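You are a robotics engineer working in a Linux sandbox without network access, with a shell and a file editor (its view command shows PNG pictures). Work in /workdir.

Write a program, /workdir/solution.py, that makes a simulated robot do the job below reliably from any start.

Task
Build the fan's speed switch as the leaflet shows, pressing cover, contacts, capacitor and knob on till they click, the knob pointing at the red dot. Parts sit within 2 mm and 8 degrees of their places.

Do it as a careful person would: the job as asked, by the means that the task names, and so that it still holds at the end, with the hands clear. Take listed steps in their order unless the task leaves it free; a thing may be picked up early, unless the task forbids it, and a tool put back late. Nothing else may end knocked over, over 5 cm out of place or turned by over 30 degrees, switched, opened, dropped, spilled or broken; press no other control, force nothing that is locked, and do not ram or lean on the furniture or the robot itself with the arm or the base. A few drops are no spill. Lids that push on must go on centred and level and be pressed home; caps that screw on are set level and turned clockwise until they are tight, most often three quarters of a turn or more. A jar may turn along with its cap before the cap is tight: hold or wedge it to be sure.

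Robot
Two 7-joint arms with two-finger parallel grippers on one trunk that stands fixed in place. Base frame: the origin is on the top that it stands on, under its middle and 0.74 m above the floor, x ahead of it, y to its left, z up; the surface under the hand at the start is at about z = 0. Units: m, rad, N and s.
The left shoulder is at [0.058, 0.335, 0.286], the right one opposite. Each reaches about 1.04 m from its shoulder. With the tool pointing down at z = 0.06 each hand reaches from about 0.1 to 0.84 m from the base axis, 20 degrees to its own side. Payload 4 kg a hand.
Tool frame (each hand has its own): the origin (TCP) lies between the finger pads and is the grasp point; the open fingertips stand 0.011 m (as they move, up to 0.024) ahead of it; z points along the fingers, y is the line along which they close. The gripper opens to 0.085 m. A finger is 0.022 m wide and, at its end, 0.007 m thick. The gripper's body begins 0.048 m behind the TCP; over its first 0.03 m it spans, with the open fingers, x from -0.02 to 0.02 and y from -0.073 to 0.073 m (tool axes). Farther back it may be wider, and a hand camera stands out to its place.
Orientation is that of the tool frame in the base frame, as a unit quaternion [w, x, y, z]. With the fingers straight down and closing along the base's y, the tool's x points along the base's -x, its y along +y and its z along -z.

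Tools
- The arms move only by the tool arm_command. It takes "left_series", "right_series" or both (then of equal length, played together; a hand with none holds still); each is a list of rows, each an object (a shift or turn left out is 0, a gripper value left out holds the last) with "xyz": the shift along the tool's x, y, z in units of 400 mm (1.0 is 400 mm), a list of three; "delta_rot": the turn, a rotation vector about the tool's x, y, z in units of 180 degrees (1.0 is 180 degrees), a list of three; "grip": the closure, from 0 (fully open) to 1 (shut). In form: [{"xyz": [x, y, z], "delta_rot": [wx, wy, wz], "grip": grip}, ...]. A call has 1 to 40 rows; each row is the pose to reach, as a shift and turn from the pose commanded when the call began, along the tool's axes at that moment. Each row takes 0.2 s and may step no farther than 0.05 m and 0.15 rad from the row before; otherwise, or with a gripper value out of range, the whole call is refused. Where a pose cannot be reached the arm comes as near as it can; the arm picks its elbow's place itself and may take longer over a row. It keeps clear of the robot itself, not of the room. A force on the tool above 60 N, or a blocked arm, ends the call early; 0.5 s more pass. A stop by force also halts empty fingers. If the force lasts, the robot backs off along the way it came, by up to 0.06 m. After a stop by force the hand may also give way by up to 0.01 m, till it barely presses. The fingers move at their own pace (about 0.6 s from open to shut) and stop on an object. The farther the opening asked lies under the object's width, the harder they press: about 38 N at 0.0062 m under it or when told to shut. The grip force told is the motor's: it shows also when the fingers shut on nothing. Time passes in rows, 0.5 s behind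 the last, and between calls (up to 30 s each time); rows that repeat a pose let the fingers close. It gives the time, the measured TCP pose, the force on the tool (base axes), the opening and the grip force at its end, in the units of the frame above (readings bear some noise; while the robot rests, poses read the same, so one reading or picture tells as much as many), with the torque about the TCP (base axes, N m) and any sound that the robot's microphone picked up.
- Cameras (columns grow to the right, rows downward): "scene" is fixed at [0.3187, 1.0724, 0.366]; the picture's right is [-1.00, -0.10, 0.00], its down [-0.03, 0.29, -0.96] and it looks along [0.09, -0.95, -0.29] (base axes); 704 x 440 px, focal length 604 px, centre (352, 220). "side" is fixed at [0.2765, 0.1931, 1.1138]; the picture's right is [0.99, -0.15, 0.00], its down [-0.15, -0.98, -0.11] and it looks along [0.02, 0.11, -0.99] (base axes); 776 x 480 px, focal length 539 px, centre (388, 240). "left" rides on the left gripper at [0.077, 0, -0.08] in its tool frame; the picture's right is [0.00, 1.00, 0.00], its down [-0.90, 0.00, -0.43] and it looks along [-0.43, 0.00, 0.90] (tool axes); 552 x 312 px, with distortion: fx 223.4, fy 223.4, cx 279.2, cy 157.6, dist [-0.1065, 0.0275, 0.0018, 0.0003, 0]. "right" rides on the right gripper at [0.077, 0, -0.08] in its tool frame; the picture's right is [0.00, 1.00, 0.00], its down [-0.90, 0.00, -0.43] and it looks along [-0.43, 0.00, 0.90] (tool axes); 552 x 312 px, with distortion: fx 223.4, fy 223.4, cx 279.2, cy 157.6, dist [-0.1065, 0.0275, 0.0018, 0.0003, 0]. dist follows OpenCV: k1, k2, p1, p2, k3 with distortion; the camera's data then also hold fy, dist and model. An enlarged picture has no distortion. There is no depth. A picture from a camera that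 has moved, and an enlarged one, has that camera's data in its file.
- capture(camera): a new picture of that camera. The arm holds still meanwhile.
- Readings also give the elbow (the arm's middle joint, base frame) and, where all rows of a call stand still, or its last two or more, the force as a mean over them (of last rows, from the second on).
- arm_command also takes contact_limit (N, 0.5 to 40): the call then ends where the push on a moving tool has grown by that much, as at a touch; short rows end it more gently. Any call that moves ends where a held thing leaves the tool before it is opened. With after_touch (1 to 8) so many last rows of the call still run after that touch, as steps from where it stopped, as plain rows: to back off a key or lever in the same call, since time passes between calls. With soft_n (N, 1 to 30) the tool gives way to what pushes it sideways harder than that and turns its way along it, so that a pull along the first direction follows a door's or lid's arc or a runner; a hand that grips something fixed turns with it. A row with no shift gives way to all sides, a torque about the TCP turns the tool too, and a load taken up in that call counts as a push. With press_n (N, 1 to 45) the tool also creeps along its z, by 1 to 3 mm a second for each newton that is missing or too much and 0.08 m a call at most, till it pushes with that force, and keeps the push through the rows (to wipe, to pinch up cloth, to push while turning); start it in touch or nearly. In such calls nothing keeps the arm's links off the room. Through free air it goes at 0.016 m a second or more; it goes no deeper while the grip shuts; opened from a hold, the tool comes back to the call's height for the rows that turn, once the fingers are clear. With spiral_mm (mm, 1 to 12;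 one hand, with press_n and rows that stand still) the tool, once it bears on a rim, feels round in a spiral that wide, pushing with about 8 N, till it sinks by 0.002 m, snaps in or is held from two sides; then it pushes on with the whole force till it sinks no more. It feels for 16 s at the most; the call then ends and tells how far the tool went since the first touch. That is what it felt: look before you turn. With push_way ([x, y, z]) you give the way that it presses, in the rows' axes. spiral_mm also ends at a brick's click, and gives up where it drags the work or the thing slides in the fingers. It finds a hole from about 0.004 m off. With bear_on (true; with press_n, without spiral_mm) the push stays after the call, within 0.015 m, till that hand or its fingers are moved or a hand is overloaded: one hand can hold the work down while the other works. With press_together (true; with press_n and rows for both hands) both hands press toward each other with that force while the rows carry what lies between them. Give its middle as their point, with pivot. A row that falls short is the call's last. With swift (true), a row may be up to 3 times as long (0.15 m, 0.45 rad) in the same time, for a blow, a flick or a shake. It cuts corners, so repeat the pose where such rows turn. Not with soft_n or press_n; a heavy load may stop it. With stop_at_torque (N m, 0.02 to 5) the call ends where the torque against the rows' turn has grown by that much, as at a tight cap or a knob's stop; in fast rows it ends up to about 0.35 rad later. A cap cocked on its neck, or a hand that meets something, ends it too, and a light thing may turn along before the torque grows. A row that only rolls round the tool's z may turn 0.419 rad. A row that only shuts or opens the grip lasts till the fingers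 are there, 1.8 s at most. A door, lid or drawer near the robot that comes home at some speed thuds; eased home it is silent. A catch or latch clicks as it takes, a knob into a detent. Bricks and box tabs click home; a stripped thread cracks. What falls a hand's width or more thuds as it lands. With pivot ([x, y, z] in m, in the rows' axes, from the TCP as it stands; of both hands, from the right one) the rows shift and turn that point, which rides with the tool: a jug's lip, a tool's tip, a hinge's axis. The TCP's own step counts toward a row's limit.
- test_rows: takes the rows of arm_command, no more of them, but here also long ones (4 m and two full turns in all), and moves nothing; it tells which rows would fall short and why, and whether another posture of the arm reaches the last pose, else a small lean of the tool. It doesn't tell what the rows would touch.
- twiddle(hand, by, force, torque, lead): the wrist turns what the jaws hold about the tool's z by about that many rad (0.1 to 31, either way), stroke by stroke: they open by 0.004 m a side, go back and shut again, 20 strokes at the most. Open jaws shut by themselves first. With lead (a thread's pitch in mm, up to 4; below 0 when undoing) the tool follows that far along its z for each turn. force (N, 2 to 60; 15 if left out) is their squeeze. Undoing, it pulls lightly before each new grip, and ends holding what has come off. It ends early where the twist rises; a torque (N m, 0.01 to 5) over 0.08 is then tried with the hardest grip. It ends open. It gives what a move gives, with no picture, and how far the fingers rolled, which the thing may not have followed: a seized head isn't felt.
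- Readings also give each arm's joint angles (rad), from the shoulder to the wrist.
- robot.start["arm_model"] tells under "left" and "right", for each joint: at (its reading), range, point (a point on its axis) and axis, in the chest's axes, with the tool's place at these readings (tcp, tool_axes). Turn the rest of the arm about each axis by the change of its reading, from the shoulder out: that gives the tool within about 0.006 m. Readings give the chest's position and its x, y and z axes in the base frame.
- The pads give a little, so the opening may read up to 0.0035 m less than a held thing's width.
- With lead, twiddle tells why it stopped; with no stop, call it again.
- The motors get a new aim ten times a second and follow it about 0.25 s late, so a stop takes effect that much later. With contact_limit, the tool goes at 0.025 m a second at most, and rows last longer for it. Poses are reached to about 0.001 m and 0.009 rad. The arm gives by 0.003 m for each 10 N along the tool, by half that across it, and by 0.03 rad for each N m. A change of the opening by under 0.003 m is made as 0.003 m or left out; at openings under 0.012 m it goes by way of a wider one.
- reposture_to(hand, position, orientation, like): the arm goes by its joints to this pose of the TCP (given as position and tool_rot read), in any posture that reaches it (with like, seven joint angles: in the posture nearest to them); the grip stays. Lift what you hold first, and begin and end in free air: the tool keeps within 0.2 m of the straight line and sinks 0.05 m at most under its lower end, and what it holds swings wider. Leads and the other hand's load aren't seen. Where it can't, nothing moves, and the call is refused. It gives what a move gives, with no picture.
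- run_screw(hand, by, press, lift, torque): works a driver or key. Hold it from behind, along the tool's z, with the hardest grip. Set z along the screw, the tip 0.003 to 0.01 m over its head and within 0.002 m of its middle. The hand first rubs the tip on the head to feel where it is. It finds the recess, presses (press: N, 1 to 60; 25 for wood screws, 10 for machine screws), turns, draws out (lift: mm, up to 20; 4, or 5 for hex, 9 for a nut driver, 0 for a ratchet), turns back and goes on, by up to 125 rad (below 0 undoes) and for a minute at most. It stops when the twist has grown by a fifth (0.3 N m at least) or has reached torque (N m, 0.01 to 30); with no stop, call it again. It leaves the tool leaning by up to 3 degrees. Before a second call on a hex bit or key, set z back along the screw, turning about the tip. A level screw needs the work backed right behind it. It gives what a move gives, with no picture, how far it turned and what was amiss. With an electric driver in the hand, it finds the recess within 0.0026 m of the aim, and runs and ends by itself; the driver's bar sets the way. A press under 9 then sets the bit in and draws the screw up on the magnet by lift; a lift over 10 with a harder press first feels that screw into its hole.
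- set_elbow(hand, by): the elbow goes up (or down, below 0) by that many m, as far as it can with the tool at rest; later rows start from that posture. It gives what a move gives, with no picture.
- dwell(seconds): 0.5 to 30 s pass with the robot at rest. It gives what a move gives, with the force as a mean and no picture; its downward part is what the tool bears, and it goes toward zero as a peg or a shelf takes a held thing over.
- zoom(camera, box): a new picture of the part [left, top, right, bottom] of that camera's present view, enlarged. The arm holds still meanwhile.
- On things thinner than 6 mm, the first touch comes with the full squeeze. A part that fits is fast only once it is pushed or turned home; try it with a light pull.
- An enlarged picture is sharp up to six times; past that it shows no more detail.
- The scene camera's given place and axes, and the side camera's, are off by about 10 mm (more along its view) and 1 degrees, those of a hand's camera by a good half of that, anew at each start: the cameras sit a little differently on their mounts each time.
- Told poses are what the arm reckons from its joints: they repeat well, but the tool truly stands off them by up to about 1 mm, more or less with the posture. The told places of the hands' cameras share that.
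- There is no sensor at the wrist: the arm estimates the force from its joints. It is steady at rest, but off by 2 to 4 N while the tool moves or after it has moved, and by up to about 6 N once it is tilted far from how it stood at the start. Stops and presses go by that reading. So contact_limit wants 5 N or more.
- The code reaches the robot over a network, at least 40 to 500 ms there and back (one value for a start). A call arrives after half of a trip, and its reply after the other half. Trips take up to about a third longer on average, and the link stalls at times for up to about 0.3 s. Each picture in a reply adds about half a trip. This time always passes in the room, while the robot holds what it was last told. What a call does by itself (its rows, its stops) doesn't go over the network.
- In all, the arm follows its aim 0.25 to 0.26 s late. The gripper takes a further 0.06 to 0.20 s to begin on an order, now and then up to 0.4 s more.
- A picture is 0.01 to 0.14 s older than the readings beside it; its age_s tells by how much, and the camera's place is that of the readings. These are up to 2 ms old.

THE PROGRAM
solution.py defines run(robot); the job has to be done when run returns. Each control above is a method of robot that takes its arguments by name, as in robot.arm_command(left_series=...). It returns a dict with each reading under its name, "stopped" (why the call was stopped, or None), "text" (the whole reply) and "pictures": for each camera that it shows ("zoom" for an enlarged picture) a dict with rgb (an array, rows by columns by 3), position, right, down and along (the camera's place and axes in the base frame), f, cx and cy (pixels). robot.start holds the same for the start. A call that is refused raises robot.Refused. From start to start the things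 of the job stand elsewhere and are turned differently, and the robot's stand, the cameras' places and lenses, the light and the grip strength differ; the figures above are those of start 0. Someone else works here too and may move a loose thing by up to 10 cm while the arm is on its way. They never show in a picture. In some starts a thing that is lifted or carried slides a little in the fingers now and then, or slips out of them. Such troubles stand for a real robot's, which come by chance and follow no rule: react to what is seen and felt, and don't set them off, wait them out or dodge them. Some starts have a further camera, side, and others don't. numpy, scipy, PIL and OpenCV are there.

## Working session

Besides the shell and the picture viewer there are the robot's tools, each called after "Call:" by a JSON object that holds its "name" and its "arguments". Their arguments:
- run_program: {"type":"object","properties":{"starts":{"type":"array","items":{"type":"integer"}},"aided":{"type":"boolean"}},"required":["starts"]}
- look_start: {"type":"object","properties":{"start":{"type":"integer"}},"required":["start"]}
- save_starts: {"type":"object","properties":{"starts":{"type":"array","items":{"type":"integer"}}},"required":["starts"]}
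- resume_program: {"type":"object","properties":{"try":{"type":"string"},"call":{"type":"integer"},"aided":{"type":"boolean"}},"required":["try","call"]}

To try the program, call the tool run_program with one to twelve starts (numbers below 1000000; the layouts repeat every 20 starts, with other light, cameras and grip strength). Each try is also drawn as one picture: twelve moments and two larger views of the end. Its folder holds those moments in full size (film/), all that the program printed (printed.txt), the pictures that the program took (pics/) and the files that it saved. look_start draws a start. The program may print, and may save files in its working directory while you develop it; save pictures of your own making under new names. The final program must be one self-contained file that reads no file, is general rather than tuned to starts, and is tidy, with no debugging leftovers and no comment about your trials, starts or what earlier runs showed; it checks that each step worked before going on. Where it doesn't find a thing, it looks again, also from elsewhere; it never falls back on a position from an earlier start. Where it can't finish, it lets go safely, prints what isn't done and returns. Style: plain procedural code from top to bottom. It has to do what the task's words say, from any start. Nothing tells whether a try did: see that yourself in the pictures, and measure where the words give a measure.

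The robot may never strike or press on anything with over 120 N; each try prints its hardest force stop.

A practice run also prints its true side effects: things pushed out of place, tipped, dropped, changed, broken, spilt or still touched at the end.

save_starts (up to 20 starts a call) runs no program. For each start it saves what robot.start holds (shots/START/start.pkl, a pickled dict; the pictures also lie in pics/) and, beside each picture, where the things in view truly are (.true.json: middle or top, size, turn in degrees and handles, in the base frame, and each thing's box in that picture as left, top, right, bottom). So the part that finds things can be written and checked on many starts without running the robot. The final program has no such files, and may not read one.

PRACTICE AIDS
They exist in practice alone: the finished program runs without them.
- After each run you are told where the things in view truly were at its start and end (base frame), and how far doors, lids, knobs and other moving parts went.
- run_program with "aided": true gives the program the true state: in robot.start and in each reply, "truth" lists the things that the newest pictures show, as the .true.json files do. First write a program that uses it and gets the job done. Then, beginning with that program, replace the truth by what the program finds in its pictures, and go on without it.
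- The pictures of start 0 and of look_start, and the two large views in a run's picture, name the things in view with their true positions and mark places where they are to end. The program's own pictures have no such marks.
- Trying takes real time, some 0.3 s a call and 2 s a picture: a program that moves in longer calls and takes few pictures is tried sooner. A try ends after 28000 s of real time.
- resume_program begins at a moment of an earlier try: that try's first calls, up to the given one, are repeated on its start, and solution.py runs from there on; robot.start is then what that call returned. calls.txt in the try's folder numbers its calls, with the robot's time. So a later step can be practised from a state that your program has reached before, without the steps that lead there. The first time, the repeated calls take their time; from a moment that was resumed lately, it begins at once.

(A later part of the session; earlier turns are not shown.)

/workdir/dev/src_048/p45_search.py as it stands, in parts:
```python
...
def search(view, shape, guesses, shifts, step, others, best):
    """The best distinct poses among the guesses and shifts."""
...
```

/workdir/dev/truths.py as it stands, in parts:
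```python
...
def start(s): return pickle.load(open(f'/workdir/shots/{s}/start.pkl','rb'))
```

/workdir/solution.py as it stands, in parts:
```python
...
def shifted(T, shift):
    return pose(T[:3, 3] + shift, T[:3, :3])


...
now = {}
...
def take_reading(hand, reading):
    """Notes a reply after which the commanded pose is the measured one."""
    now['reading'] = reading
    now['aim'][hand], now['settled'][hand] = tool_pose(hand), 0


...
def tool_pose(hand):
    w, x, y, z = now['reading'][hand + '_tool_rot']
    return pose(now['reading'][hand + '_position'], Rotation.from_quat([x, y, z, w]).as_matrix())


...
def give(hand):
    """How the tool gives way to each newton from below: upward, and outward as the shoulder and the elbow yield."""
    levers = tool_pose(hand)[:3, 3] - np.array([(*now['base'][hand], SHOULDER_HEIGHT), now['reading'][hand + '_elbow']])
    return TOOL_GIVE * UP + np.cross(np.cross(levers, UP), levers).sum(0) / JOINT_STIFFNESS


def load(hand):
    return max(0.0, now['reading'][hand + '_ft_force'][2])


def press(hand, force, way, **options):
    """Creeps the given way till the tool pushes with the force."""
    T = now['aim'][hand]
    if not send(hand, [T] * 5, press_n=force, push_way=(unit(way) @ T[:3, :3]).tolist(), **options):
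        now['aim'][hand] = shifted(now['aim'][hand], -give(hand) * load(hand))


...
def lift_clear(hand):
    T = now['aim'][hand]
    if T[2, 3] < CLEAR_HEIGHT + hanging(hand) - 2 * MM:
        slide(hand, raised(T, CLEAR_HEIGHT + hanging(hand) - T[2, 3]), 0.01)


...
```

```bash
cd /workdir && sed -n 1660,2006p solution.py
```

```text
    """A cost for a leaning hand that rolls to the wrist's limit, or comes in line with its forearm and would flip."""
    direction = bearing(hand, wrist_of(T))[1]
    outward = np.arcsin(T[:2, 2] @ (np.cos(direction), np.sin(direction)))
    return (50 * max(0.0, outward + 0.4 - elbow_up(hand, T)[5])
            + 30 * max(0.0, abs(wrist_roll(hand, T)) + np.linalg.norm(lean_of(T)) - 2.9))


def righting_grips(part):
    """The grips about which a toppled part can be turned toward upright, or be moved as it lies.
    Each is the tool's pose, the fingers' gap, and the part's rotation afterwards."""
    kind, T = part['kind'], part['pose']
    width, depth, height = np.array(KINDS[kind]['size']) * MM
    middle = apply(T, (0.62 if kind in KEYS else 0.5) * height * UP)
    turns = [(0, 0)] + [np.array(pitches) * min(1, tilt_of(T) / np.ptp(pitches)) for pitches in TURNS]
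    for heading, (first, last) in product(np.arange(0, 2 * np.pi, np.pi / (12 if width == depth else 2)), turns):
        closing = T[:3, :3] @ turn(heading * UP)[:, 1]
        across = unit(np.cross(UP, closing))
        R = np.c_[across, closing, np.cross(across, closing)] @ turn((0, first, 0))
        righted = DOWN @ turn((0, last, 0)) @ R.T @ T[:3, :3]
        if abs(closing[2]) < 0.3 and tilt_of(righted) < tilt_of(T) - abs(last - first) + 0.3:
            gap = np.hypot(width * np.sin(heading), depth * np.cos(heading)) + 8 * MM
            yield pose(middle - (finger_reach(gap) - MM) * R[:, 2], R), gap, righted


def stand_up_options(part, tried):
    """The ways to take a toppled part to a free place of a tray. If it stays toppled, it is to lie along the bench."""
    points = points_of([(FOOT, now['foot']), *placed_things(now['foot']), *map(thing, now['loose'])])
    spots = [spot for spot in now['vacant']
             if abs(spot[2] - TRAY_FLOOR) < MM and np.linalg.norm(points - spot, axis=1).min() > 25 * MM]

    def awkward(T, gap):
        return (5 * lean_of(T) @ lean_of(T) + 3 * max(0.0, 3 - hand_room(T, gap, points) / MM)
                + 100 * max(0.0, depth_on_bench(wrist_of(T)) - 0.1))

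    grips = [(awkward(start, gap) + 20 * abs(start[2, 1]) + 12 * tilt_of(righted)
              + sum(10 * max(0.0, 1 - np.linalg.norm(difference(old, start)[3:]) / 0.3) for old in tried),
              start, gap, righted) for start, gap, righted in righting_grips(part)
             if any(within_reach(hand, start) for hand in filter(has_room, HANDS))]
    grips, options = sorted(grips, key=lambda grip: grip[0])[:24], []
    for (cost, start, gap, righted), spot, yaw in product(grips, spots, ALL_ROUND):
        goal = resting(part['kind'], turn(yaw * UP) @ righted, spot)
        end, crosswise = goal @ inverse(part['pose']) @ start, abs(goal[:3, 2] @ now['bench'][:3, 1])
        cost += awkward(end, gap) + 10 * np.linalg.norm(spot - start[:3, 3]) + 4 * crosswise
        options += ways_to([start, end], cost, gap=gap, goal=goal)
    for option in options:
        option['cost'] += sum(wrist_strain(option['hand'], T) for T in option['poses'])
    return options


def stand_up(part, tried):
    """Sets a toppled part down on a free place of a tray, turned toward upright as far as the hand has room."""
    kind = part['kind']
    forget(part)
    now['lost'][kind].append(part['pose'][:3, 3])
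    option = choose(stand_up_options(part, tried), 'stand the %s up' % kind)
    hand, start = option['hand'], option['poses'][0]
    tried.append(start)
    travel(hand, start, option['gap'])
    feel_down(hand, start, 8)
    if tool_pose(hand)[2, 3] > start[2, 3] + max(3, min(KINDS[kind]['size']) / 4) * MM:
        raise Trouble('the fingers met something on their way down to the fallen %s' % kind)
    set_fingers(hand, 0, touching=True)
    if opening(hand) < option['gap'] - 15 * MM:
        set_fingers(hand, option['gap'], touching=True)
        raise Trouble('the fingers did not get hold of the fallen %s' % kind)
    now['held'] = dict(kind=kind, hold=inverse(tool_pose(hand)) @ part['pose'], source=option['goal'],
                       width=opening(hand))
    now['lost'][kind].pop()
    put_back(hand)


# ---------------------------------------------------------------- setting a part in

TILTS = (-0.4, -0.28, -0.16, 0.16, 0.28, 0.4)


def hold_in(view, kind, hold, gap):
    """The held part's pose in a picture and its quality. The more it has sunk or swung, the better it has to fit."""
    shape, tool = KINDS[kind]['shape'], view['tool']
    gripped, pad = tool @ hold, tool @ pose((0, 0, finger_reach(gap) - 5 * MM))
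    fits = []
    for sunk, swings, spread in ((0, 0, 0.05 * MM), (1.2 * MM, 0, 0.6 * MM), (4 * MM, 10, 1 * MM)):
        guesses = [nudged(pad, (0, 0, 0, 0, 0.03 * k, 0)) @ inverse(pad) @ gripped for k in range(-swings, swings + 1)]
        shifts = grid(0.6 * MM * tool[:3, 0], 0.5 * MM * tool[:3, 1], 0.6 * MM)
        shifts = np.concatenate([shifts - z * UP for z in np.arange(0, 2 * sunk + 1e-6, 0.6 * MM)])
        turns = abs(hold[:3, :3].T) @ (0.02, 0.03 if swings else 0.003, 0.02)
        spreads = np.r_[0.5 * MM, 0.5 * MM, spread, turns]
        fits += fits_of(view, shape, guesses, shifts, 0.6 * MM, spreads, [view['fingers']])

    def merit(fit):
        change = difference(gripped, fit[0])
        swung = abs((hold[:3, :3] @ change[3:])[1])
        return fit[1] - min(0.13, 0.04 * np.linalg.norm(change[:3]) / MM) - min(0.15, swung)
    return max(fits, key=merit)


def sight_held(hand):
    """Measures how the part sits in the fingers. If no such pose fits, it may be cocked or have slid up."""
    held, kind, gap = now['held'], now['held']['kind'], opening(hand)
    view = look_at(hand, corners_of(kind, tool_pose(hand) @ held['hold']), 6 * MM)
    T, quality = hold_in(view, kind, held['hold'], gap)
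    if quality < 0.4:
        pad = pose((0, 0, finger_reach(gap) - 5 * MM))
        others = [nudged(pad, (0, 0, 0, roll, 0, 0)) @ inverse(pad) @ held['hold'] for roll in SLANTS[1:]]
        others += [raised(held['hold'], -rise * MM) for rise in (2.5, 5)]
        T, quality = max((hold_in(view, kind, hold, gap) for hold in others), key=lambda fit: fit[1])
        if quality < 0.55:
            raise Trouble('the %s is not to be made out in the fingers' % kind)
    held['hold'] = inverse(view['tool']) @ pointed(view, kind, T)


def sight_foot(hand, step, span):
    """Measures the foot round the step's place. Tells whether it still stands about where it did."""
    margin = (25 + 0.6 * max(KINDS[step['kind']]['size'])) * MM
    view = look_at(hand, apply(now['foot'], np.array([step['place'], (0, 0, DECK)]) * MM), margin)
    T, quality = locate(view, FITTINGS, [now['foot']], grid((span, 0, 0), (0, span, 0), 0.6 * MM), 0.6 * MM,
                        (2 * MM, 2 * MM, 1 * MM, 0.002, 0.002, 0.01),
                        [view['fingers'], *held_things(hand), *placed_things(now['foot'])])
    if quality > 0.5:
        now['foot'] = upright(*T[:3, 3], yaw_of(T))
    return quality > 0.5


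def tool_for(step, height):
    """The tool's pose that brings the held part to a height (mm) over its place."""
    return raised(now['foot'] @ seat_of(step), height * MM) @ inverse(now['held']['hold'])


def is_guided(hand, step):
    """Whether the held part has gone far enough down, without being pushed aside."""
    error = (tool_pose(hand) - tool_for(step, step['guided']))[:3, 3]
    return now['snapped'] or (error[2] < 0 and np.linalg.norm(error[:2]) < 3.5 * MM)


def hover(hand, step):
    """Carries the held part to just over its guide, and measures both there."""
    for _ in range(3):
        travel(hand, tool_for(step, step['entry'] + 12))
        if sight_foot(hand, step, 4 * MM):
            if feel_down(hand, tool_for(step, step['entry'] + 5), 10):
                lift_clear(hand)
                sight_held(hand)
                continue
            sight_held(hand)
            if sight_foot(hand, step, 2 * MM):
                return
        find_foot(hand)
    raise Trouble('the %s could not be brought over its place' % step['kind'])


def set_in(hand, step):
    """Lowers the held part onto its place, feeling for it if it catches on the rim, and lets go."""
    hover(hand, step)
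    feel_down(hand, tool_for(step, -0.5), 10, 2.5 * MM)
    if not is_guided(hand, step):
        press(hand, 12, -UP, spiral_mm=2.5)
    if not is_guided(hand, step):
        raise Trouble('the %s does not go in' % step['kind'])
    let_go(hand, step['release'] * MM)


def sits_right(hand, step, height):
    """Whether a picture from where the hand stands shows the part in its place, at most a height (mm) over it.
    If it fits the picture clearly better beside its place, on its guide or tilted, that pose is noted."""
    seat, kind = now['foot'] @ seat_of(step), step['kind']
    shape, view = KINDS[kind]['shape'], look_at(hand, corners_of(kind, seat), 8 * MM)
    others = [view['fingers'], (FITTINGS, now['foot']), *placed_things(now['foot'], but=step)]
    T, quality = locate(view, shape, [raised(seat, z * MM) for z in np.arange(0, height + 0.1, 0.7)], np.zeros((1, 3)),
                        0.5 * MM, (0.1 * MM, 0.1 * MM, 1 * MM, 0.02, 0.02, 0.05), others)
    guesses = [raised(seat, z * MM) for z in np.linspace(0, min(step['entry'], 14), 5)]
    guesses += [nudged(guesses[2], (0, 0, 0, *tilt * axis, 0)) for axis in np.eye(2) for tilt in TILTS]
    astray, better = locate(view, shape, guesses, grid(8 * MM * seat[:3, 0], 8 * MM * seat[:3, 1], 0.7 * MM), 0.7 * MM,
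                            (1 * MM, 1 * MM, 1 * MM, 0.04, 0.04, 0.05), others)
    (here, depth), (there, _) = [project(view, corners_of(kind, P)) for P in (T, astray)]
    apart = (np.linalg.norm(there - here, axis=1) * depth).mean() / view['f']
    if better > max(0.55, quality + 0.1) and apart > 1.2 * MM:
        now['astray'] = astray
        return False
    error = abs(difference(seat, pointed(view, kind, T)))
    return quality > 0.42 and error[:2].max() < 1.5 * MM and error[2] < (height + 2) * MM and error[3:].max() < 0.12


def look_from(step, dislike):
    """Takes the working hand's camera to another side of the step's place, and measures the foot from there."""
    hand = now['hand']
    go_over(hand, apply(now['foot'], seat_of(step)[:3, 3]), 0.1, FULL_OPENING, dislike)
    if not sight_foot(hand, step, 4 * MM):
        find_foot(hand)
        sight_foot(hand, step, 4 * MM)


def is_in_place(step, height):
    """Whether the part is seen in its place, from one side or from two more. The bar shows that only from its side."""
    hand, headings, now['astray'] = now['hand'], [], None
    if step['kind'] == 'latch bar':
        look_from(step, lambda heading: abs(np.cos(heading - yaw_of(now['foot']))))
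    while not sits_right(hand, step, height):
        if len(headings) == 2:
            return False
        headings.append(heading_of(now['aim'][hand]))
        look_from(step, elsewhere(*headings))
    return True


def thumbs_on(step, heading, pitch):
    """The tool with its fingertips on the middle of the part's top, in the foot's axes."""
    T = tips_at(KINDS[step['kind']]['size'][2] * MM, heading, pitch, step['thumbs'] * MM)
    return seat_of(step) @ shifted(T, 7 * MM * np.sign(T[2, 0].round(2)) * T[:3, 0] * (1, 1, 0))


def press_home(step):
    """Presses on the part's top with the fingertips, harder and harder, till it snaps in. False if no part is there."""
    options = []
    for heading in FRONT_AND_BACK if step['thumbs'] else FRONT_AND_BACK + SIDES:
        for pitch in PITCHES if heading in FRONT_AND_BACK else (0,):
            T = now['foot'] @ thumbs_on(step, heading, pitch)
            options += ways_to([T], 60 * abs(pitch) + effort(now['hand'], now['aim'][now['hand']], T),
                               thumbs=thumbs_on(step, heading, pitch))
    option = choose(options, 'press the %s home' % step['kind'])
    hand = option['hand']
    travel(hand, now['foot'] @ option['thumbs'], step['thumbs'] * MM)
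    if not sight_foot(hand, step, 4 * MM):
        find_foot(hand)
        raise Trouble('the foot is not where it was')
    if not feel_down(hand, raised(now['foot'] @ option['thumbs'], -8 * MM), 7, 3.5 * MM):
        return False
    for force in (16, 26, 36, 45):
        if not now['snapped']:
            press(hand, force, -give(hand))
    if not now['snapped']:
        send(hand, [shifted(now['aim'][hand], -give(hand) * (55 - load(hand)))] * 4, touching=True)
    lift_clear(hand)
    if not now['snapped']:
        raise Trouble('the %s does not snap in' % step['kind'])
    return True


def aim_knob(step):
    """Turns the knob, while it is still loose on its shaft, till it is seen to point at the red dot."""
    for _ in range(3):
        hand = now['hand']
        sight_foot(hand, step, 4 * MM)
        seat = now['foot'] @ seat_of(step)
        view = look_at(hand, corners_of('knob', seat), 8 * MM)
        T, quality = locate(view, KINDS['knob']['shape'], [raised(seat, z * MM) for z in range(step['guided'])],
                            np.zeros((1, 3)), 0.5 * MM, (0.3 * MM, 0.3 * MM, 1 * MM, 0.001, 0.001, 0.001),
                            [view['fingers']])
        if quality < 0.42 or abs(pointer_turn(view, T)) < 0.045 or now['snapped']:
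            return
        pick_up(dict(kind='knob', pose=pointed(view, 'knob', T)), step, [])
        hand, hold = now['hand'], now['held']['hold']
        goal = upright(*(now['aim'][hand] @ hold)[:3, 3], yaw_of(seat)) @ inverse(hold)
        slide(hand, goal, touching=True, stop_at_torque=0.3)
        let_go(hand, step['release'] * MM)


# ---------------------------------------------------------------- the job

def clear_hand():
    """Lifts the working hand, and puts back what it still holds. What it has lost is looked for under it."""
    hand = now['hand']
    for action in (lift_clear, put_back):
        if now['held'] and not holds(hand):
            now['lost'][now['held']['kind']].append(tool_pose(hand)[:3, 3])
            now.update(held=None, fallen=True)
        if now['held'] or action is lift_clear:
            action(hand)


def make_fast(step):
    """Checks the part that was set in, and presses it home if it is to snap. False if it isn't in its place."""
    if 'thumbs' not in step:
        return is_in_place(step, 0)
    if step['kind'] == 'knob':
        aim_knob(step)
    return now['snapped'] or (is_in_place(step, step['guided']) and press_home(step))


def do_step(step):
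    """Fetches the step's part, sets it in and presses it home; where something goes wrong, looks and tries anew."""
    kind, tried = step['kind'], []
    now.update(snapped=False, fallen=False)
    for attempt in range(10):
        now['fallen'] |= attempt > 1
        try:
            clear_hand()
            if step not in now['placed']:
                part = find_part(kind)
                if part is None:
                    break
                if tilt_of(part['pose']) > TOPPLED:
                    stand_up(part, tried)
                    continue
                pick_up(part, step, tried)
                set_in(now['hand'], step)
                now['placed'].append(step)
            if make_fast(step):
                return
            now['placed'].remove(step)
            now['fallen'] = True
            if now['astray'] is None:
                now['lost'][kind].append(apply(now['foot'], seat_of(step)[:3, 3]))
            else:
                now['loose'].append(dict(kind=kind, pose=now['astray'], score=1.0))
            raise Trouble('the %s is not in its place' % kind)
        except Trouble as trouble:
            print('Trying again: %s.' % trouble)
    raise Trouble('the %s could not be found or fitted' % kind)


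def parts_amiss():
    """Looks the finished switch over, from a height that leaves the hand clear of it. Names what doesn't sit right."""
    hand = now['hand']
    go_over(hand, now['foot'][:3, 3], 0.15, FULL_OPENING)
    sight_foot(hand, STEPS[-1], 4 * MM)
    return [step['kind'] for step in STEPS if step['kind'] not in ('latch bar', 'spring') and not is_in_place(step, 0)]


def withdraw():
    """Leaves the work with empty fingers. What can't be put back is set down under the hand."""
    hand = now['hand']
    try:
        clear_hand()
    except Trouble:
        if now['held']:
            feel_down(hand, raised(now['aim'][hand], hanging(hand) - now['aim'][hand][2, 3]), 8)
            let_go(hand, 8 * MM)
    slide(hand, raised(now['aim'][hand], max(0.0, WAITING_HEIGHT - now['aim'][hand][2, 3])))


def run(robot):
    begin(robot)
    to_do = list(STEPS)
    try:
        set_out(robot)
        while to_do:
            do_step(to_do[0])
            del to_do[0]
        amiss = parts_amiss()
        print('Not seen in place at the end: %s.' % ', '.join(amiss) if amiss else 'The speed switch is built.')
    except Trouble as trouble:
        print('Stopped: %s. Not done: %s.' % (trouble, ', '.join(step['kind'] for step in to_do) or 'the last look'))
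    try:
        if now['hand']:
            withdraw()
    except Trouble as trouble:
        print('The hand could not withdraw: %s.' % trouble)
```

View /workdir/runs/048_start568/film.png

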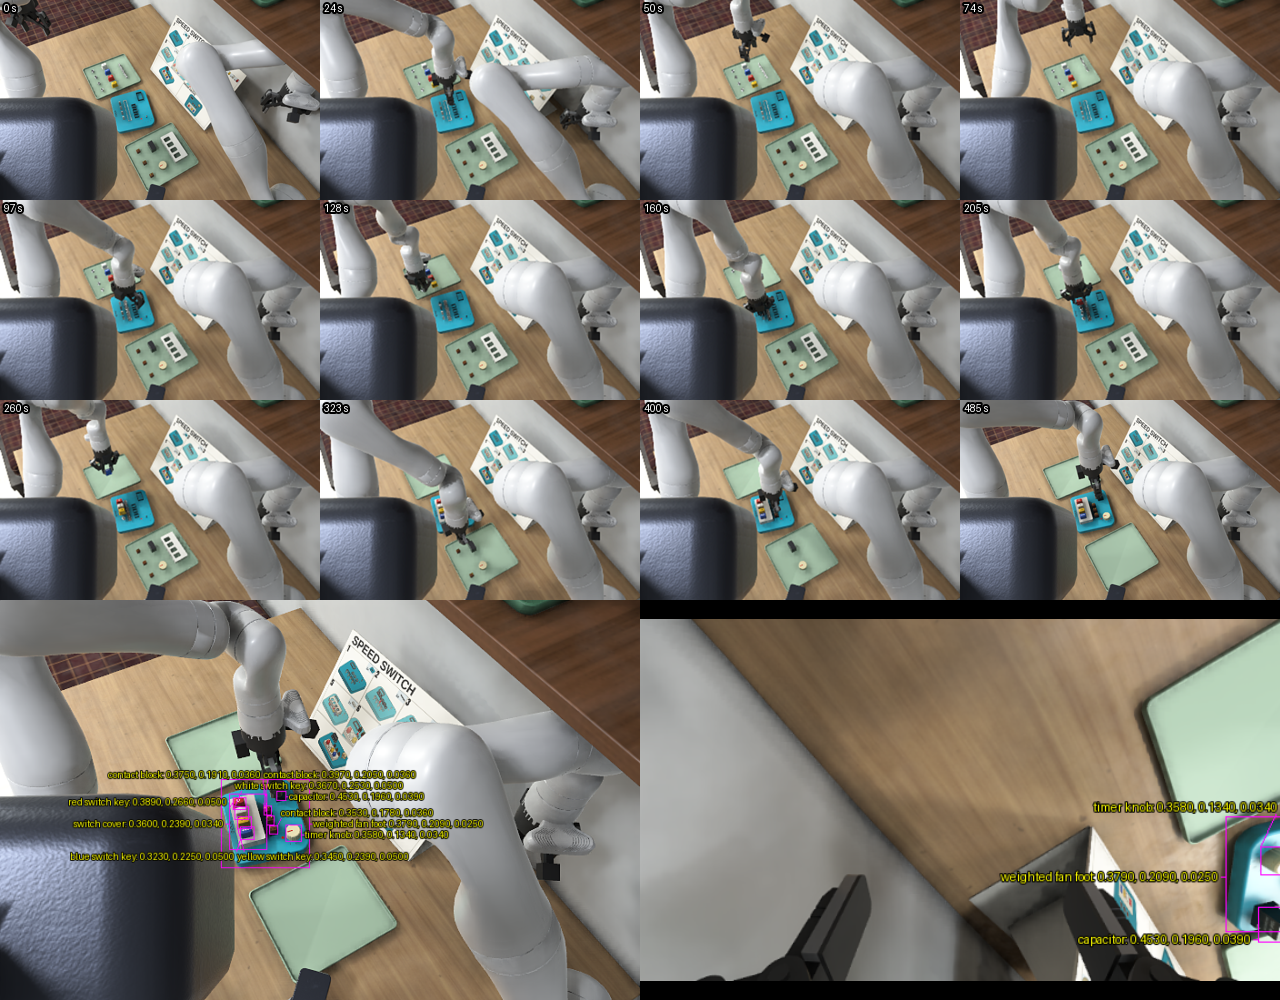

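```bash
cd /workdir && for s in 568 579; do echo == $s; grep -n -i "force\|stop" runs/048_start$s/printed.txt | head; grep -n "press_n" runs/048_start$s/calls.txt | cut -c1-200 | tail -14; done; tail -3 runs/048_start568/calls.txt | cut -c1-300; ls runs/049_start568; grep -n "press_n" runs/049_start568/trace.txt | cut -c1-260 | tail -8
```

```text
== 568
== 579
356 483.4 s zoom
357 483.7 s zoom
358 485.4 s arm_command
calls.txt
film
film.png
log.pkl
pics
printed.txt
solution.py
state0.pkl
state1.pkl
state10.pkl
state11.pkl
state12.pkl
state13.pkl
state14.pkl
state2.pkl
state3.pkl
state4.pkl
state5.pkl
state6.pkl
state7.pkl
state8.pkl
state9.pkl
trace.txt
352:    send l press_home 5  {'press_n': 16} to [352.7 177.4  73. ] err [ 0.9 -0.5 -0.4] F [0.0, 0.8, 16.2] op 0.0 el [0.245 0.281 0.66 ] 0.04 q7 0.283  t 438.0
353:    send l press_home 5  {'press_n': 26} to [352.2 177.9  65.7] err [ 0.8 -0.6  6. ] F [0.2, -1.6, 26.6] op 0.0 el [0.245 0.28  0.66 ] 0.04 q7 0.281 ['heard: snap'] t 439.6
382:    send l press_home 5  {'press_n': 16} to [453.5 196.1  82.5] err [-0.4  0.4 -0.3] F [-0.8, 0.8, 17.3] op 0.0 el [0.266 0.24  0.642] 0.02 q7 -0.745  t 469.8
383:    send l press_home 5  {'press_n': 26} to [451.  197.1  73.9] err [ 1.9 -0.8  6.4] F [-0.4, 2.2, 26.1] op 0.0 el [0.266 0.24  0.642] 0.02 q7 -0.744  t 471.4
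384:    send l press_home 5  {'press_n': 36} to [449.7 197.2  67.8] err [ 3.  -0.7  8.9] F [-0.7, 1.8, 38.4] op 0.0 el [0.268 0.24  0.64 ] 0.02 q7 -0.738 ['heard: snap'] t 473.0
418:    send l press_home 5  {'press_n': 16} to [358.  133.8  68.6] err [ 0.6  0.2 -0.5] F [1.0, 0.2, 15.4] op 0.0 el [0.254 0.251 0.651] 0.04 q7 0.192  t 504.7
419:    send l press_home 5  {'press_n': 26} to [357.3 135.1  61.3] err [ 1.1 -1.3  6.7] F [0.4, 0.9, 26.8] op 0.0 el [0.253 0.25  0.651] 0.04 q7 0.19  t 506.2
420:    send l press_home 5  {'press_n': 36} to [356.1 135.8  56.2] err [ 2.2 -1.6 10.7] F [-0.6, 2.0, 38.0] op 0.0 el [0.253 0.249 0.651] 0.04 q7 0.187 ['heard: snap'] t 507.8
```

```bash
cd /workdir && cat dev/b.sh; ls dev | head -80; ls runs | cut -d_ -f1 | sort | uniq -c | tail -8
```

```text
#!/bin/bash
cd /workdir; cat src/p*.py $@ dev/debug.py > solution.py; python -c "import ast;ast.parse(open('solution.py').read())"
__pycache__
b.sh
b1.sh
boot.py
bx.sh
cal0.npy
cal1.npy
debug.py
drop_parts.pkl
drops.py
e1.py
e2.py
e3.py
e4.py
e5.py
exp.py
exp_head.py
f_any.py
fall.sh
fit_finger.py
fit_foot.py
fit_foot2.py
fit_key.py
fit_parts.py
footfit.pkl
geo.py
kin_test.py
lib.py
logm.py
m.png
m2.png
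mont.py
o0.txt
o1.txt
outs.py
ov.py
probe.py
res.sh
res421.sh
scenes0.png
scenes1.png
show.py
solution_041.py
solution_048.py
src_041
src_043
src_044
src_048
src_before_029
src_before_037
stage1.py
stage2.py
sub.py
t_bal.py
t_d1.py
t_d2.py
t_d3.py
t_d4.py
t_d5.py
t_d6.py
t_d7.py
t_disc.py
t_disc2.py
t_find.py
t_gain.py
t_geo.py
t_h459.py
t_held.py
t_held2.py
t_knob.py
t_knob2.py
t_knob3.py
t_mount.py
t_other.py
t_other2.py
t_out.py
t_q.py
t_reach.py
t_roll.py
t_rough.py
      3 043
      4 044
     12 045
     12 046
      3 047
     12 048
      4 049
      1 050
```

```bash
cd /workdir && python - <<'E'
import glob,re,collections
import numpy as np
rows=collections.defaultdict(list); snaps=collections.Counter(); stops=[]
for f in sorted(glob.glob('runs/04[3-9]_*/trace.txt')+glob.glob('runs/03[3-9]_*/trace.txt')):
    for l in open(f):
        if 'press_home' in l and 'send' in l:
            m=re.search(r"'press_n': (\d+)",l)
            F=re.search(r"F \[([^\]]*)\]",l)
            fz=float(F.group(1).split(',')[2])
            key=int(m.group(1)) if m else ('feel' if 'contact_limit' in l else 'plain')
            rows[key].append(fz)
            if 'snap' in l: snaps[key]+=1
            if 'STOP' in l.upper() and m: stops.append((f,l.strip()[:250]))
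for k,v in rows.items(): print(k,len(v),np.percentile(v,[0,5,50,95,100]).round(1),'snaps',snaps[k])
for s in stops: print(s)
E
sed -n 290,330p runs/048_start568/calls.txt | head -50
```

```text
plain 384 [-3.5 -2.2 -0.3  1.4  4.1] snaps 0
feel 381 [-2.3 -0.3  1.4  3.4  5.1] snaps 3
16 378 [11.8 14.7 16.5 18.3 19.7] snaps 101
26 277 [19.3 23.8 27.  29.1 31.4] snaps 237
36 40 [ 0.3 35.3 37.7 39.5 40.6] snaps 40
('runs/033_start467/trace.txt', "send l press_home 5  {'press_n': 36} to [468.2 216.6  66. ] err [ 3.4 -0.6 10.7] F [-0.5, 1.2, 0.3] op 0.0 el [0.279 0.252 0.636] 0.02 q7 -1.037 ['heard: snap', 'stops so far: 1, the hardest at 60 N', 'stopped in row 3 (left hand): the force on the t")
('runs/033_start467/trace.txt', "send l press_home 5  {'press_n': 16} to [400.8 127.   68.4] err [-0.2  0.  -1.6] F [-0.4, 0.6, 17.4] op 0.0 el [0.277 0.253 0.638] 0.04 q7 -0.075 ['heard: snap', 'stops so far: 1, the hardest at 60 N'] t 537.4")
('runs/044_start502/trace.txt', "send l press_home 5  {'press_n': 16} to [359.6 175.5  73. ] err [-0.   0.  -1.2] F [-0.5, -0.3, 16.9] op 0.0 el [0.254 0.287 0.657] 0.05 q7 0.164 ['heard: snap', 'hardest press of base, trunk or arm so far: 72 N', 'stops so far: 1'] t 1387.6")
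('runs/044_start502/trace.txt', "send l press_home 5  {'press_n': 16} to [459.  200.9  82.4] err [-0.3 -0.1 -0.9] F [-0.7, -0.2, 15.9] op 0.0 el [0.292 0.306 0.636] 0.05 q7 1.976 ['hardest press of base, trunk or arm so far: 72 N', 'stops so far: 1'] t 1857.7")
('runs/044_start502/trace.txt', "send l press_home 5  {'press_n': 26} to [456.9 201.7  73.8] err [ 1.6 -0.8  3. ] F [0.0, -0.6, 22.4] op 0.0 el [0.294 0.305 0.635] 0.05 q7 1.969 ['heard: snap', 'hardest press of base, trunk or arm so far: 72 N', 'stops so far: 1'] t 1859.6")
('runs/044_start502/trace.txt', "send l press_home 5  {'press_n': 16} to [368.4 132.1  68.3] err [ 0.2 -0.3 -0.2] F [0.0, 0.6, 16.4] op 0.0 el [0.234 0.212 0.651] 0.01 q7 0.454 ['hardest press of base, trunk or arm so far: 72 N', 'stops so far: 1'] t 1922.0")
('runs/044_start502/trace.txt', "send l press_home 5  {'press_n': 26} to [367.  132.8  60.8] err [ 1.5 -0.9  7.2] F [-1.3, 1.4, 26.1] op 0.0 el [0.233 0.212 0.651] 0.01 q7 0.454 ['hardest press of base, trunk or arm so far: 72 N', 'stops so far: 1'] t 1923.9")
('runs/044_start502/trace.txt', "send l press_home 5  {'press_n': 36} to [366.  133.5  56.4] err [ 2.  -1.7 10.5] F [-2.0, 2.4, 37.2] op 0.0 el [0.234 0.212 0.65 ] 0.01 q7 0.452 ['heard: snap', 'hardest press of base, trunk or arm so far: 72 N', 'stops so far: 1'] t 1925.8")
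290 405.3 s arm_command
291 406.9 s arm_command
292 408.5 s arm_command
293 410.1 s arm_command
294 410.3 s test_rows
295 412.5 s arm_command
296 414.7 s arm_command
297 414.8 s zoom
298 418.5 s arm_command
299 418.6 s zoom
300 420.1 s arm_command
301 422.3 s arm_command
302 424.3 s arm_command
303 424.4 s zoom
304 427.3 s arm_command
305 427.4 s zoom
306 427.7 s zoom
307 430.2 s arm_command
308 431.4 s arm_command
309 433.0 s arm_command
310 433.1 s zoom
311 433.5 s test_rows
312 434.5 s arm_command
313 434.6 s zoom
314 437.1 s arm_command
315 438.7 s arm_command
316 440.3 s arm_command
317 441.4 s arm_command
318 442.8 s arm_command
319 443.4 s test_rows
320 446.2 s arm_command
321 448.4 s arm_command
322 448.4 s zoom
323 452.6 s arm_command
324 452.7 s zoom
325 454.2 s arm_command
326 457.4 s arm_command
327 457.5 s zoom
328 460.2 s arm_command
329 460.3 s zoom
330 460.6 s zoom
```

```bash
cd /workdir && grep -n "stopped in row 3 (left hand): the force" -B5 -A2 runs/033_start467/trace.txt | cut -c1-520; cat dev/probe.py | head -40; sed -n 1,60p dev/debug.py
```

```text
377-    send l press_home 2 gap 0.0000  to [472.4 216.2 100. ] err [ 0.2 -0.   0. ] F [-0.2, 1.9, -0.2] op 0.0 el [0.267 0.256 0.645] 0.02 q7 -1.047  t 493.5
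378-  locate#111 sight_foot FITTINGS q 0.79 d [-0.   0.2  0.1 -0.   0.   0.1] 0.1s
379-    send l press_home 12  {'contact_limit': 7} to [472.7 216.1  68.9] err [ 0.3 -0.3 14.5] F [-0.7, 0.6, 2.3] op 0.0 el [0.278 0.252 0.637] 0.02 q7 -1.042 ["stopped in row 10 (left hand): the force on the tool changed by as much as was asked; the commanded pose now lies on the row's line, as far along as the tool got"] t 496.6
380-    send l press_home 5  {'press_n': 16} to [472.7 216.1  83.4] err [-0.7  0.2 -1.3] F [1.0, 1.2, 15.7] op 0.0 el [0.277 0.253 0.638] 0.02 q7 -1.038  t 498.3
381-    send l press_home 5  {'press_n': 26} to [470.  216.8  74.4] err [ 1.9 -1.   5.5] F [0.1, 1.7, 28.4] op 0.0 el [0.278 0.253 0.638] 0.02 q7 -1.038  t 500.1
382:    send l press_home 5  {'press_n': 36} to [468.2 216.6  66. ] err [ 3.4 -0.6 10.7] F [-0.5, 1.2, 0.3] op 0.0 el [0.279 0.252 0.636] 0.02 q7 -1.037 ['heard: snap', 'stops so far: 1, the hardest at 60 N', 'stopped in row 3 (left hand): the force on the tool passed its limit at 60 N (the readings are from after the stop); the commanded pose is now the measured one'] t 501.3
383-    send l lift_clear 4   to [471.6 216.  100. ] err [1.  0.1 0.4] F [0.8, 1.3, -0.6] op 0.0 el [0.264 0.256 0.647] 0.02 q7 -1.045 ['stops so far: 1, the hardest at 60 N'] t 502.8
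384-===== 14 knob t 502.8 call 314


def do_step(step):
    hand=now['hand']; lift_clear(hand); stand_upright(other(hand))
    now['loose']=[]
    tray=min(now['trays'],key=lambda t:np.linalg.norm(t[:2]-now['base'][other(hand)]))
    print('tray',tray)
    for st in (STEPS[10],STEPS[13],STEPS[14],STEPS[9]):
      for dyaw in (-0.35,0.35):
        print(st['kind'],dyaw)
        for dy in (-0.09,-0.06,-0.03,0.0):
            row=[]
            for dx in (-0.10,-0.06,-0.02,0.02,0.06,0.10):
                p=apply(pose(tray,now['bench'][:3,:3]),(dx,dy,0)); p[2]=TRAY_FLOOR
                part=dict(kind=st['kind'],pose=upright(*p,yaw_of(now['bench'])+dyaw))
                o=sorted(grip_options(part,st,[]),key=lambda o:o['cost'])
                mine=[x for x in o if x['hand']==hand]; oth=len(o)-len(mine); res='--'
                if oth<4:
                    for n,x in enumerate(mine[:12]):
                        if _reach(hand,*x['poses']): res='%d/%.0f'%(n,x['cost']); break
                else: res='ok'
                row.append('%4.0f,%4.0f %2d %2d %-6s'%(p[0]*1e3,p[1]*1e3,oth,len(mine),res))
            print(' | '.join(row))
    raise SystemExit


# ======== development logging
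import pickle, time as _time, traceback
LOG=[]
def log(*a):
    with open('trace.txt','a') as f: print(*a,file=f)
np.set_printoptions(suppress=True,linewidth=220,precision=3)
def mm(v): return np.round(np.asarray(v)*1e3,1)
def keep(view,shape=None,T=None,q=0,others=(),tag='',**k):
    v={a:b for a,b in view.items() if a not in('tones','rgb','fingers')}; v['jpg']=cv2.imencode('.webp',view['rgb'],[cv2.IMWRITE_WEBP_QUALITY,96])[1]; v['opening']=opening(now['hand']) if now.get('hand') else 0
    name=lambda s:next((n for n,K in KINDS.items() if K['shape'] is s),'FITTINGS' if s is FITTINGS else 'FOOT' if s is FOOT else None)
    LOG.append(dict(view=v,shape=(name(shape) or 'FOOT') if shape is not None else None,T=T,q=q,others=[(name(s),P) for s,P in others if name(s)],tag=tag,truth=now.get('truth'),**k)); return len(LOG)-1
def caller(n=2):
    import sys
    return sys._getframe(n).f_code.co_name
_send=send
def send(hand,poses,gap=None,touching=False,**o):
    s=_send(hand,poses,gap,touching,**o); r=now['reading']; o.pop('push_way',0)
    log('    send',hand[0],caller(3),len(poses),'' if gap is None else 'gap %.4f'%gap,o or '','to',mm(poses[-1][:3,3]),'err',mm(tool_pose(hand)[:3,3]-poses[-1][:3,3]),'F',r[hand+'_ft_force'],'op',r[hand+'_opening'],'el',np.round(r[hand+'_elbow'],3),'%.2f'%elbow_aside(hand),'q7',r[hand+'_joint angles'][6],[l[:170] for l in r['text'].split('\n') if not l.startswith(('left','right','chest','time'))] or '','t',r['time'])
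    return s
_locate=locate
def locate(view,shape,guesses,shifts,step,spread,others=(),**k):
    t=_time.time(); T,q=_locate(view,shape,guesses,shifts,step,spread,others,**k)
    if caller() not in QUIET:
        i=keep(view,shape,T,q,others,caller(),guess=guesses[0]); log('  locate#%d'%i,caller(),LOG[i]['shape'],'q %.2f'%q,'d',mm(difference(guesses[0],T)),'%.1fs'%(_time.time()-t))
    return T,q
QUIET=('parts_in','fit_patch')
_mosaic=mosaic
def mosaic(hand,centre,half):
    v=_mosaic(hand,centre,half); log('  mosaic#%d'%keep(v,tag='mosaic',foot=now['foot'],bench=now['bench'],placed=list(now['placed'])),mm(centre)); return v
_solve=solve_mount
_lsq=least_squares
def least_squares(*a,**k):
    f=_lsq(*a,**k); log('  rms %.2f'%np.sqrt(np.mean(f.fun[6:]**2)),mm(f.x)); return f
def solve_mount(hand,s):
    r=_solve(hand,s); log('  mount',hand,len(s),r,'foot',mm(now['foot'][:3,3]),round(np.degrees(yaw_of(now['foot'])),2)); return r
_hold_in=hold_in
def hold_in(view,kind,hold,gap):
    T,q=_hold_in(view,kind,hold,gap); log('  locate#%d hold_in q %.2f'%(keep(view,KINDS[kind]['shape'],T,q,(),'sight_held',guess=view['tool']@hold),q)); return T,q
_reach=reachable
def reachable(hand,*g):
    r=_reach(hand,*g)
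    if not r: log('  unreachable',hand,caller(),[(np.round(T[:3,3]*1e3).astype(int).tolist(),round(np.degrees(heading_of(T))),np.round(lean_of(T),2).tolist()) for T in g],now.get('why','')[28:125])
    return r
_parts_in=parts_in
def parts_in(view):
    t=_time.time(); r=_parts_in(view); log('  parts',[(p['kind'],mm(p['pose'][:3,3]).tolist(),round(np.degrees(yaw_of(p['pose']))),round(float(p['score']),2)) for p in r],'%.1fs'%(_time.time()-t))
    log('  odd truth',[(t['name'],t['centre'],t['foot_top_z'],t['yaw'],t['tilt']) for t in now.get('truth') or [] if t['tilt']>3 and 'leaf' not in t['name']]); return r
_choose=choose
def choose(*a):
    t=_time.time(); o=_choose(*a); log('  choose',caller(),o['hand'],'cost %.1f gap %.0f'%(o['cost'],o.get('gap',0)*1e3),'lean',np.round(lean_of(o['poses'][0]),2),'rolls',np.round([wrist_roll(o['hand'],T) for T in o['poses']],2),'%.1fs'%(_time.time()-t)); return o
_do=do_step
def do_step(step):
    log('=====',len(now['placed']),step['kind'],'t',now['reading']['time'],'call',CALLS[0])
    pickle.dump({k:({a:b for a,b in v.items() if a!='pictures'} if k=='reading' else v) for k,v in now.items() if k!='robot'},open('state%d.pkl'%len(now['placed']),'wb'))
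    return _do(step)
CALLS=[0]
RESUME=None
_begin,_set_out=begin,set_out
```

```bash
cd /workdir && cat > dev/probe_press.py <<'E'


def run(robot):
    now.clear()
    now.update(robot=robot, snapped=False, aim={}, settled={}, held=None,
               base={'left': np.array([0.058, 0.335]), 'right': np.array([0.058, -0.335])})
    hand = 'left'
    take_reading(hand, robot.start)
    print('start', tool_pose(hand)[:3, 3], robot.start['left_ft_force'], robot.start['text'][-200:])
    now['aim'][hand] = shifted(now['aim'][hand], -give(hand) * load(hand))
    for force in LADDER:
        if not now['snapped']:
            press(hand, force, -give(hand))
            r = now['reading']
            print(force, tool_pose(hand)[:3, 3], r['left_ft_force'], r['stopped'], now['snapped'])
    lift_clear(hand)
E
(cat src/p*.py dev/probe_press.py; echo "LADDER=(36,45)") > solution.py; grep -n "" runs/048_start579/calls.txt | sed -n 295,345p | cut -d: -f2 | tr '\n' ';'
```

```text
295 433.6 s arm_command;296 435.3 s arm_command;297 438.2 s arm_command;298 441.0 s arm_command;299 444.6 s reposture_to;300 444.7 s test_rows;301 447.7 s arm_command;302 450.5 s arm_command;303 453.1 s arm_command;304 453.3 s zoom;305 457.3 s arm_command;306 457.4 s zoom;307 459.0 s arm_command;308 461.2 s arm_command;309 463.2 s arm_command;310 463.3 s zoom;311 466.3 s arm_command;312 466.4 s zoom;313 466.7 s zoom;314 469.3 s arm_command;315 470.9 s arm_command;316 472.8 s arm_command;317 472.9 s zoom;318 473.3 s test_rows;319 474.3 s arm_command;320 474.4 s zoom;321 477.7 s arm_command;322 479.3 s arm_command;323 480.9 s arm_command;324 481.1 s test_rows;325 484.2 s arm_command;326 486.0 s set_elbow;327 486.1 s zoom;328 489.9 s arm_command;329 490.0 s zoom;330 491.6 s arm_command;331 493.8 s arm_command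;332 495.8 s arm_command;333 495.9 s zoom;334 498.9 s arm_command;335 499.0 s zoom;336 499.3 s zoom;337 501.6 s arm_command;338 502.9 s arm_command;339 504.5 s arm_command;340 504.6 s zoom;341 505.0 s test_rows;342 506.6 s arm_command;343 506.8 s zoom;344 509.4 s arm_command;345 511.0 s arm_command;
```

Call:
{"name": "resume_program", "arguments": {"try": "048_start568", "call": 316}}

```text
start 568: the program ran to its end; ended at 444 s after 2 calls; force stops 0; side effects: none; picture: runs/051_start568/film.png
truly, at the start (base frame, m): weighted fan foot middle [0.379, 0.209, 0.025], turned -148.0 degrees; key spring middle [0.548, 0.474, 0.011], turned -136.0 degrees; red switch key middle [0.528, 0.368, 0.017], turned -136.0 degrees; key spring middle [0.516, 0.444, 0.011], turned -136.0 degrees; white switch key middle [0.591, 0.43, 0.017], turned -136.0 degrees; key spring middle [0.485, 0.413, 0.011], turned -136.0 degrees; yellow switch key middle [0.496, 0.338, 0.017], turned -136.0 degrees; key spring middle [0.453, 0.382, 0.011], turned -136.0 degrees; blue switch key middle [0.559, 0.399, 0.017], turned -136.0 degrees; latch bar middle [0.594, 0.332, 0.012], turned -136.0 degrees; contact block middle [0.206, 0.122, 0.016], turned -135.0 degrees; contact block middle [0.167, 0.082, 0.016], turned -135.0 degrees; contact block middle [0.127, 0.043, 0.016], turned -135.0 degrees; switch cover middle [0.26, -0.01, 0.014], turned -135.0 degrees; capacitor middle [0.237, 0.074, 0.019], turned -135.0 degrees; timer knob middle [0.176, 0.012, 0.013], turned -135.0 degrees
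truly, at the end (base frame, m): weighted fan foot middle [0.379, 0.209, 0.025], turned -148.0 degrees; key spring middle [0.324, 0.225, 0.031], turned -132.0 degrees; red switch key middle [0.389, 0.266, 0.05], turned -148.0 degrees; key spring middle [0.389, 0.267, 0.031], turned -108.0 degrees; white switch key middle [0.367, 0.253, 0.05], turned -148.0 degrees; key spring middle [0.345, 0.239, 0.031], turned -108.0 degrees; yellow switch key middle [0.345, 0.239, 0.05], turned -148.0 degrees; key spring middle [0.367, 0.253, 0.031], turned -102.0 degrees; blue switch key middle [0.323, 0.225, 0.05], turned -148.0 degrees; latch bar middle [0.369, 0.225, 0.032], turned -148.0 degrees; contact block middle [0.353, 0.178, 0.036], turned -149.0 degrees; contact block middle [0.397, 0.205, 0.036], turned -148.0 degrees; contact block middle [0.375, 0.191, 0.036], turned -147.0 degrees; switch cover middle [0.36, 0.239, 0.034], turned -148.0 degrees; capacitor middle [0.453, 0.196, 0.038], turned -148.0 degrees; timer knob middle [0.176, 0.012, 0.013], turned -135.0 degrees
start [0.4532 0.1964 0.0801] [-1.3, 1.6, 27.3] 131, -0.084, 0.623]
left joints allow a turn about the tool's z of: [5.061, -3.142]
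chest position: [-0.0002, 0.0, 0.2857]
chest axes: [[1.0, 0.0, 0.0004], [0.0, 1.0, 0.0002], [-0.0004, -0.0002, 1.0]]
36 [0.4532 0.1963 0.0764] [-0.3, 1.3, 38.3] None True
```

```bash
cd /workdir && sed -i 's/for force in (16, 26, 36, 45):/for force in (16, 24, 30, 35, 40, 45):/' src/p*.py && cat src/p*.py > solution.py && diff dev/solution_048.py solution.py; python -c "import ast;ast.parse(open('solution.py').read())"; cp solution.py dev/solution_052.py
```

```text
1886c1886
<     for force in (16, 26, 36, 45):
---
>     for force in (16, 24, 30, 35, 40, 45):
```

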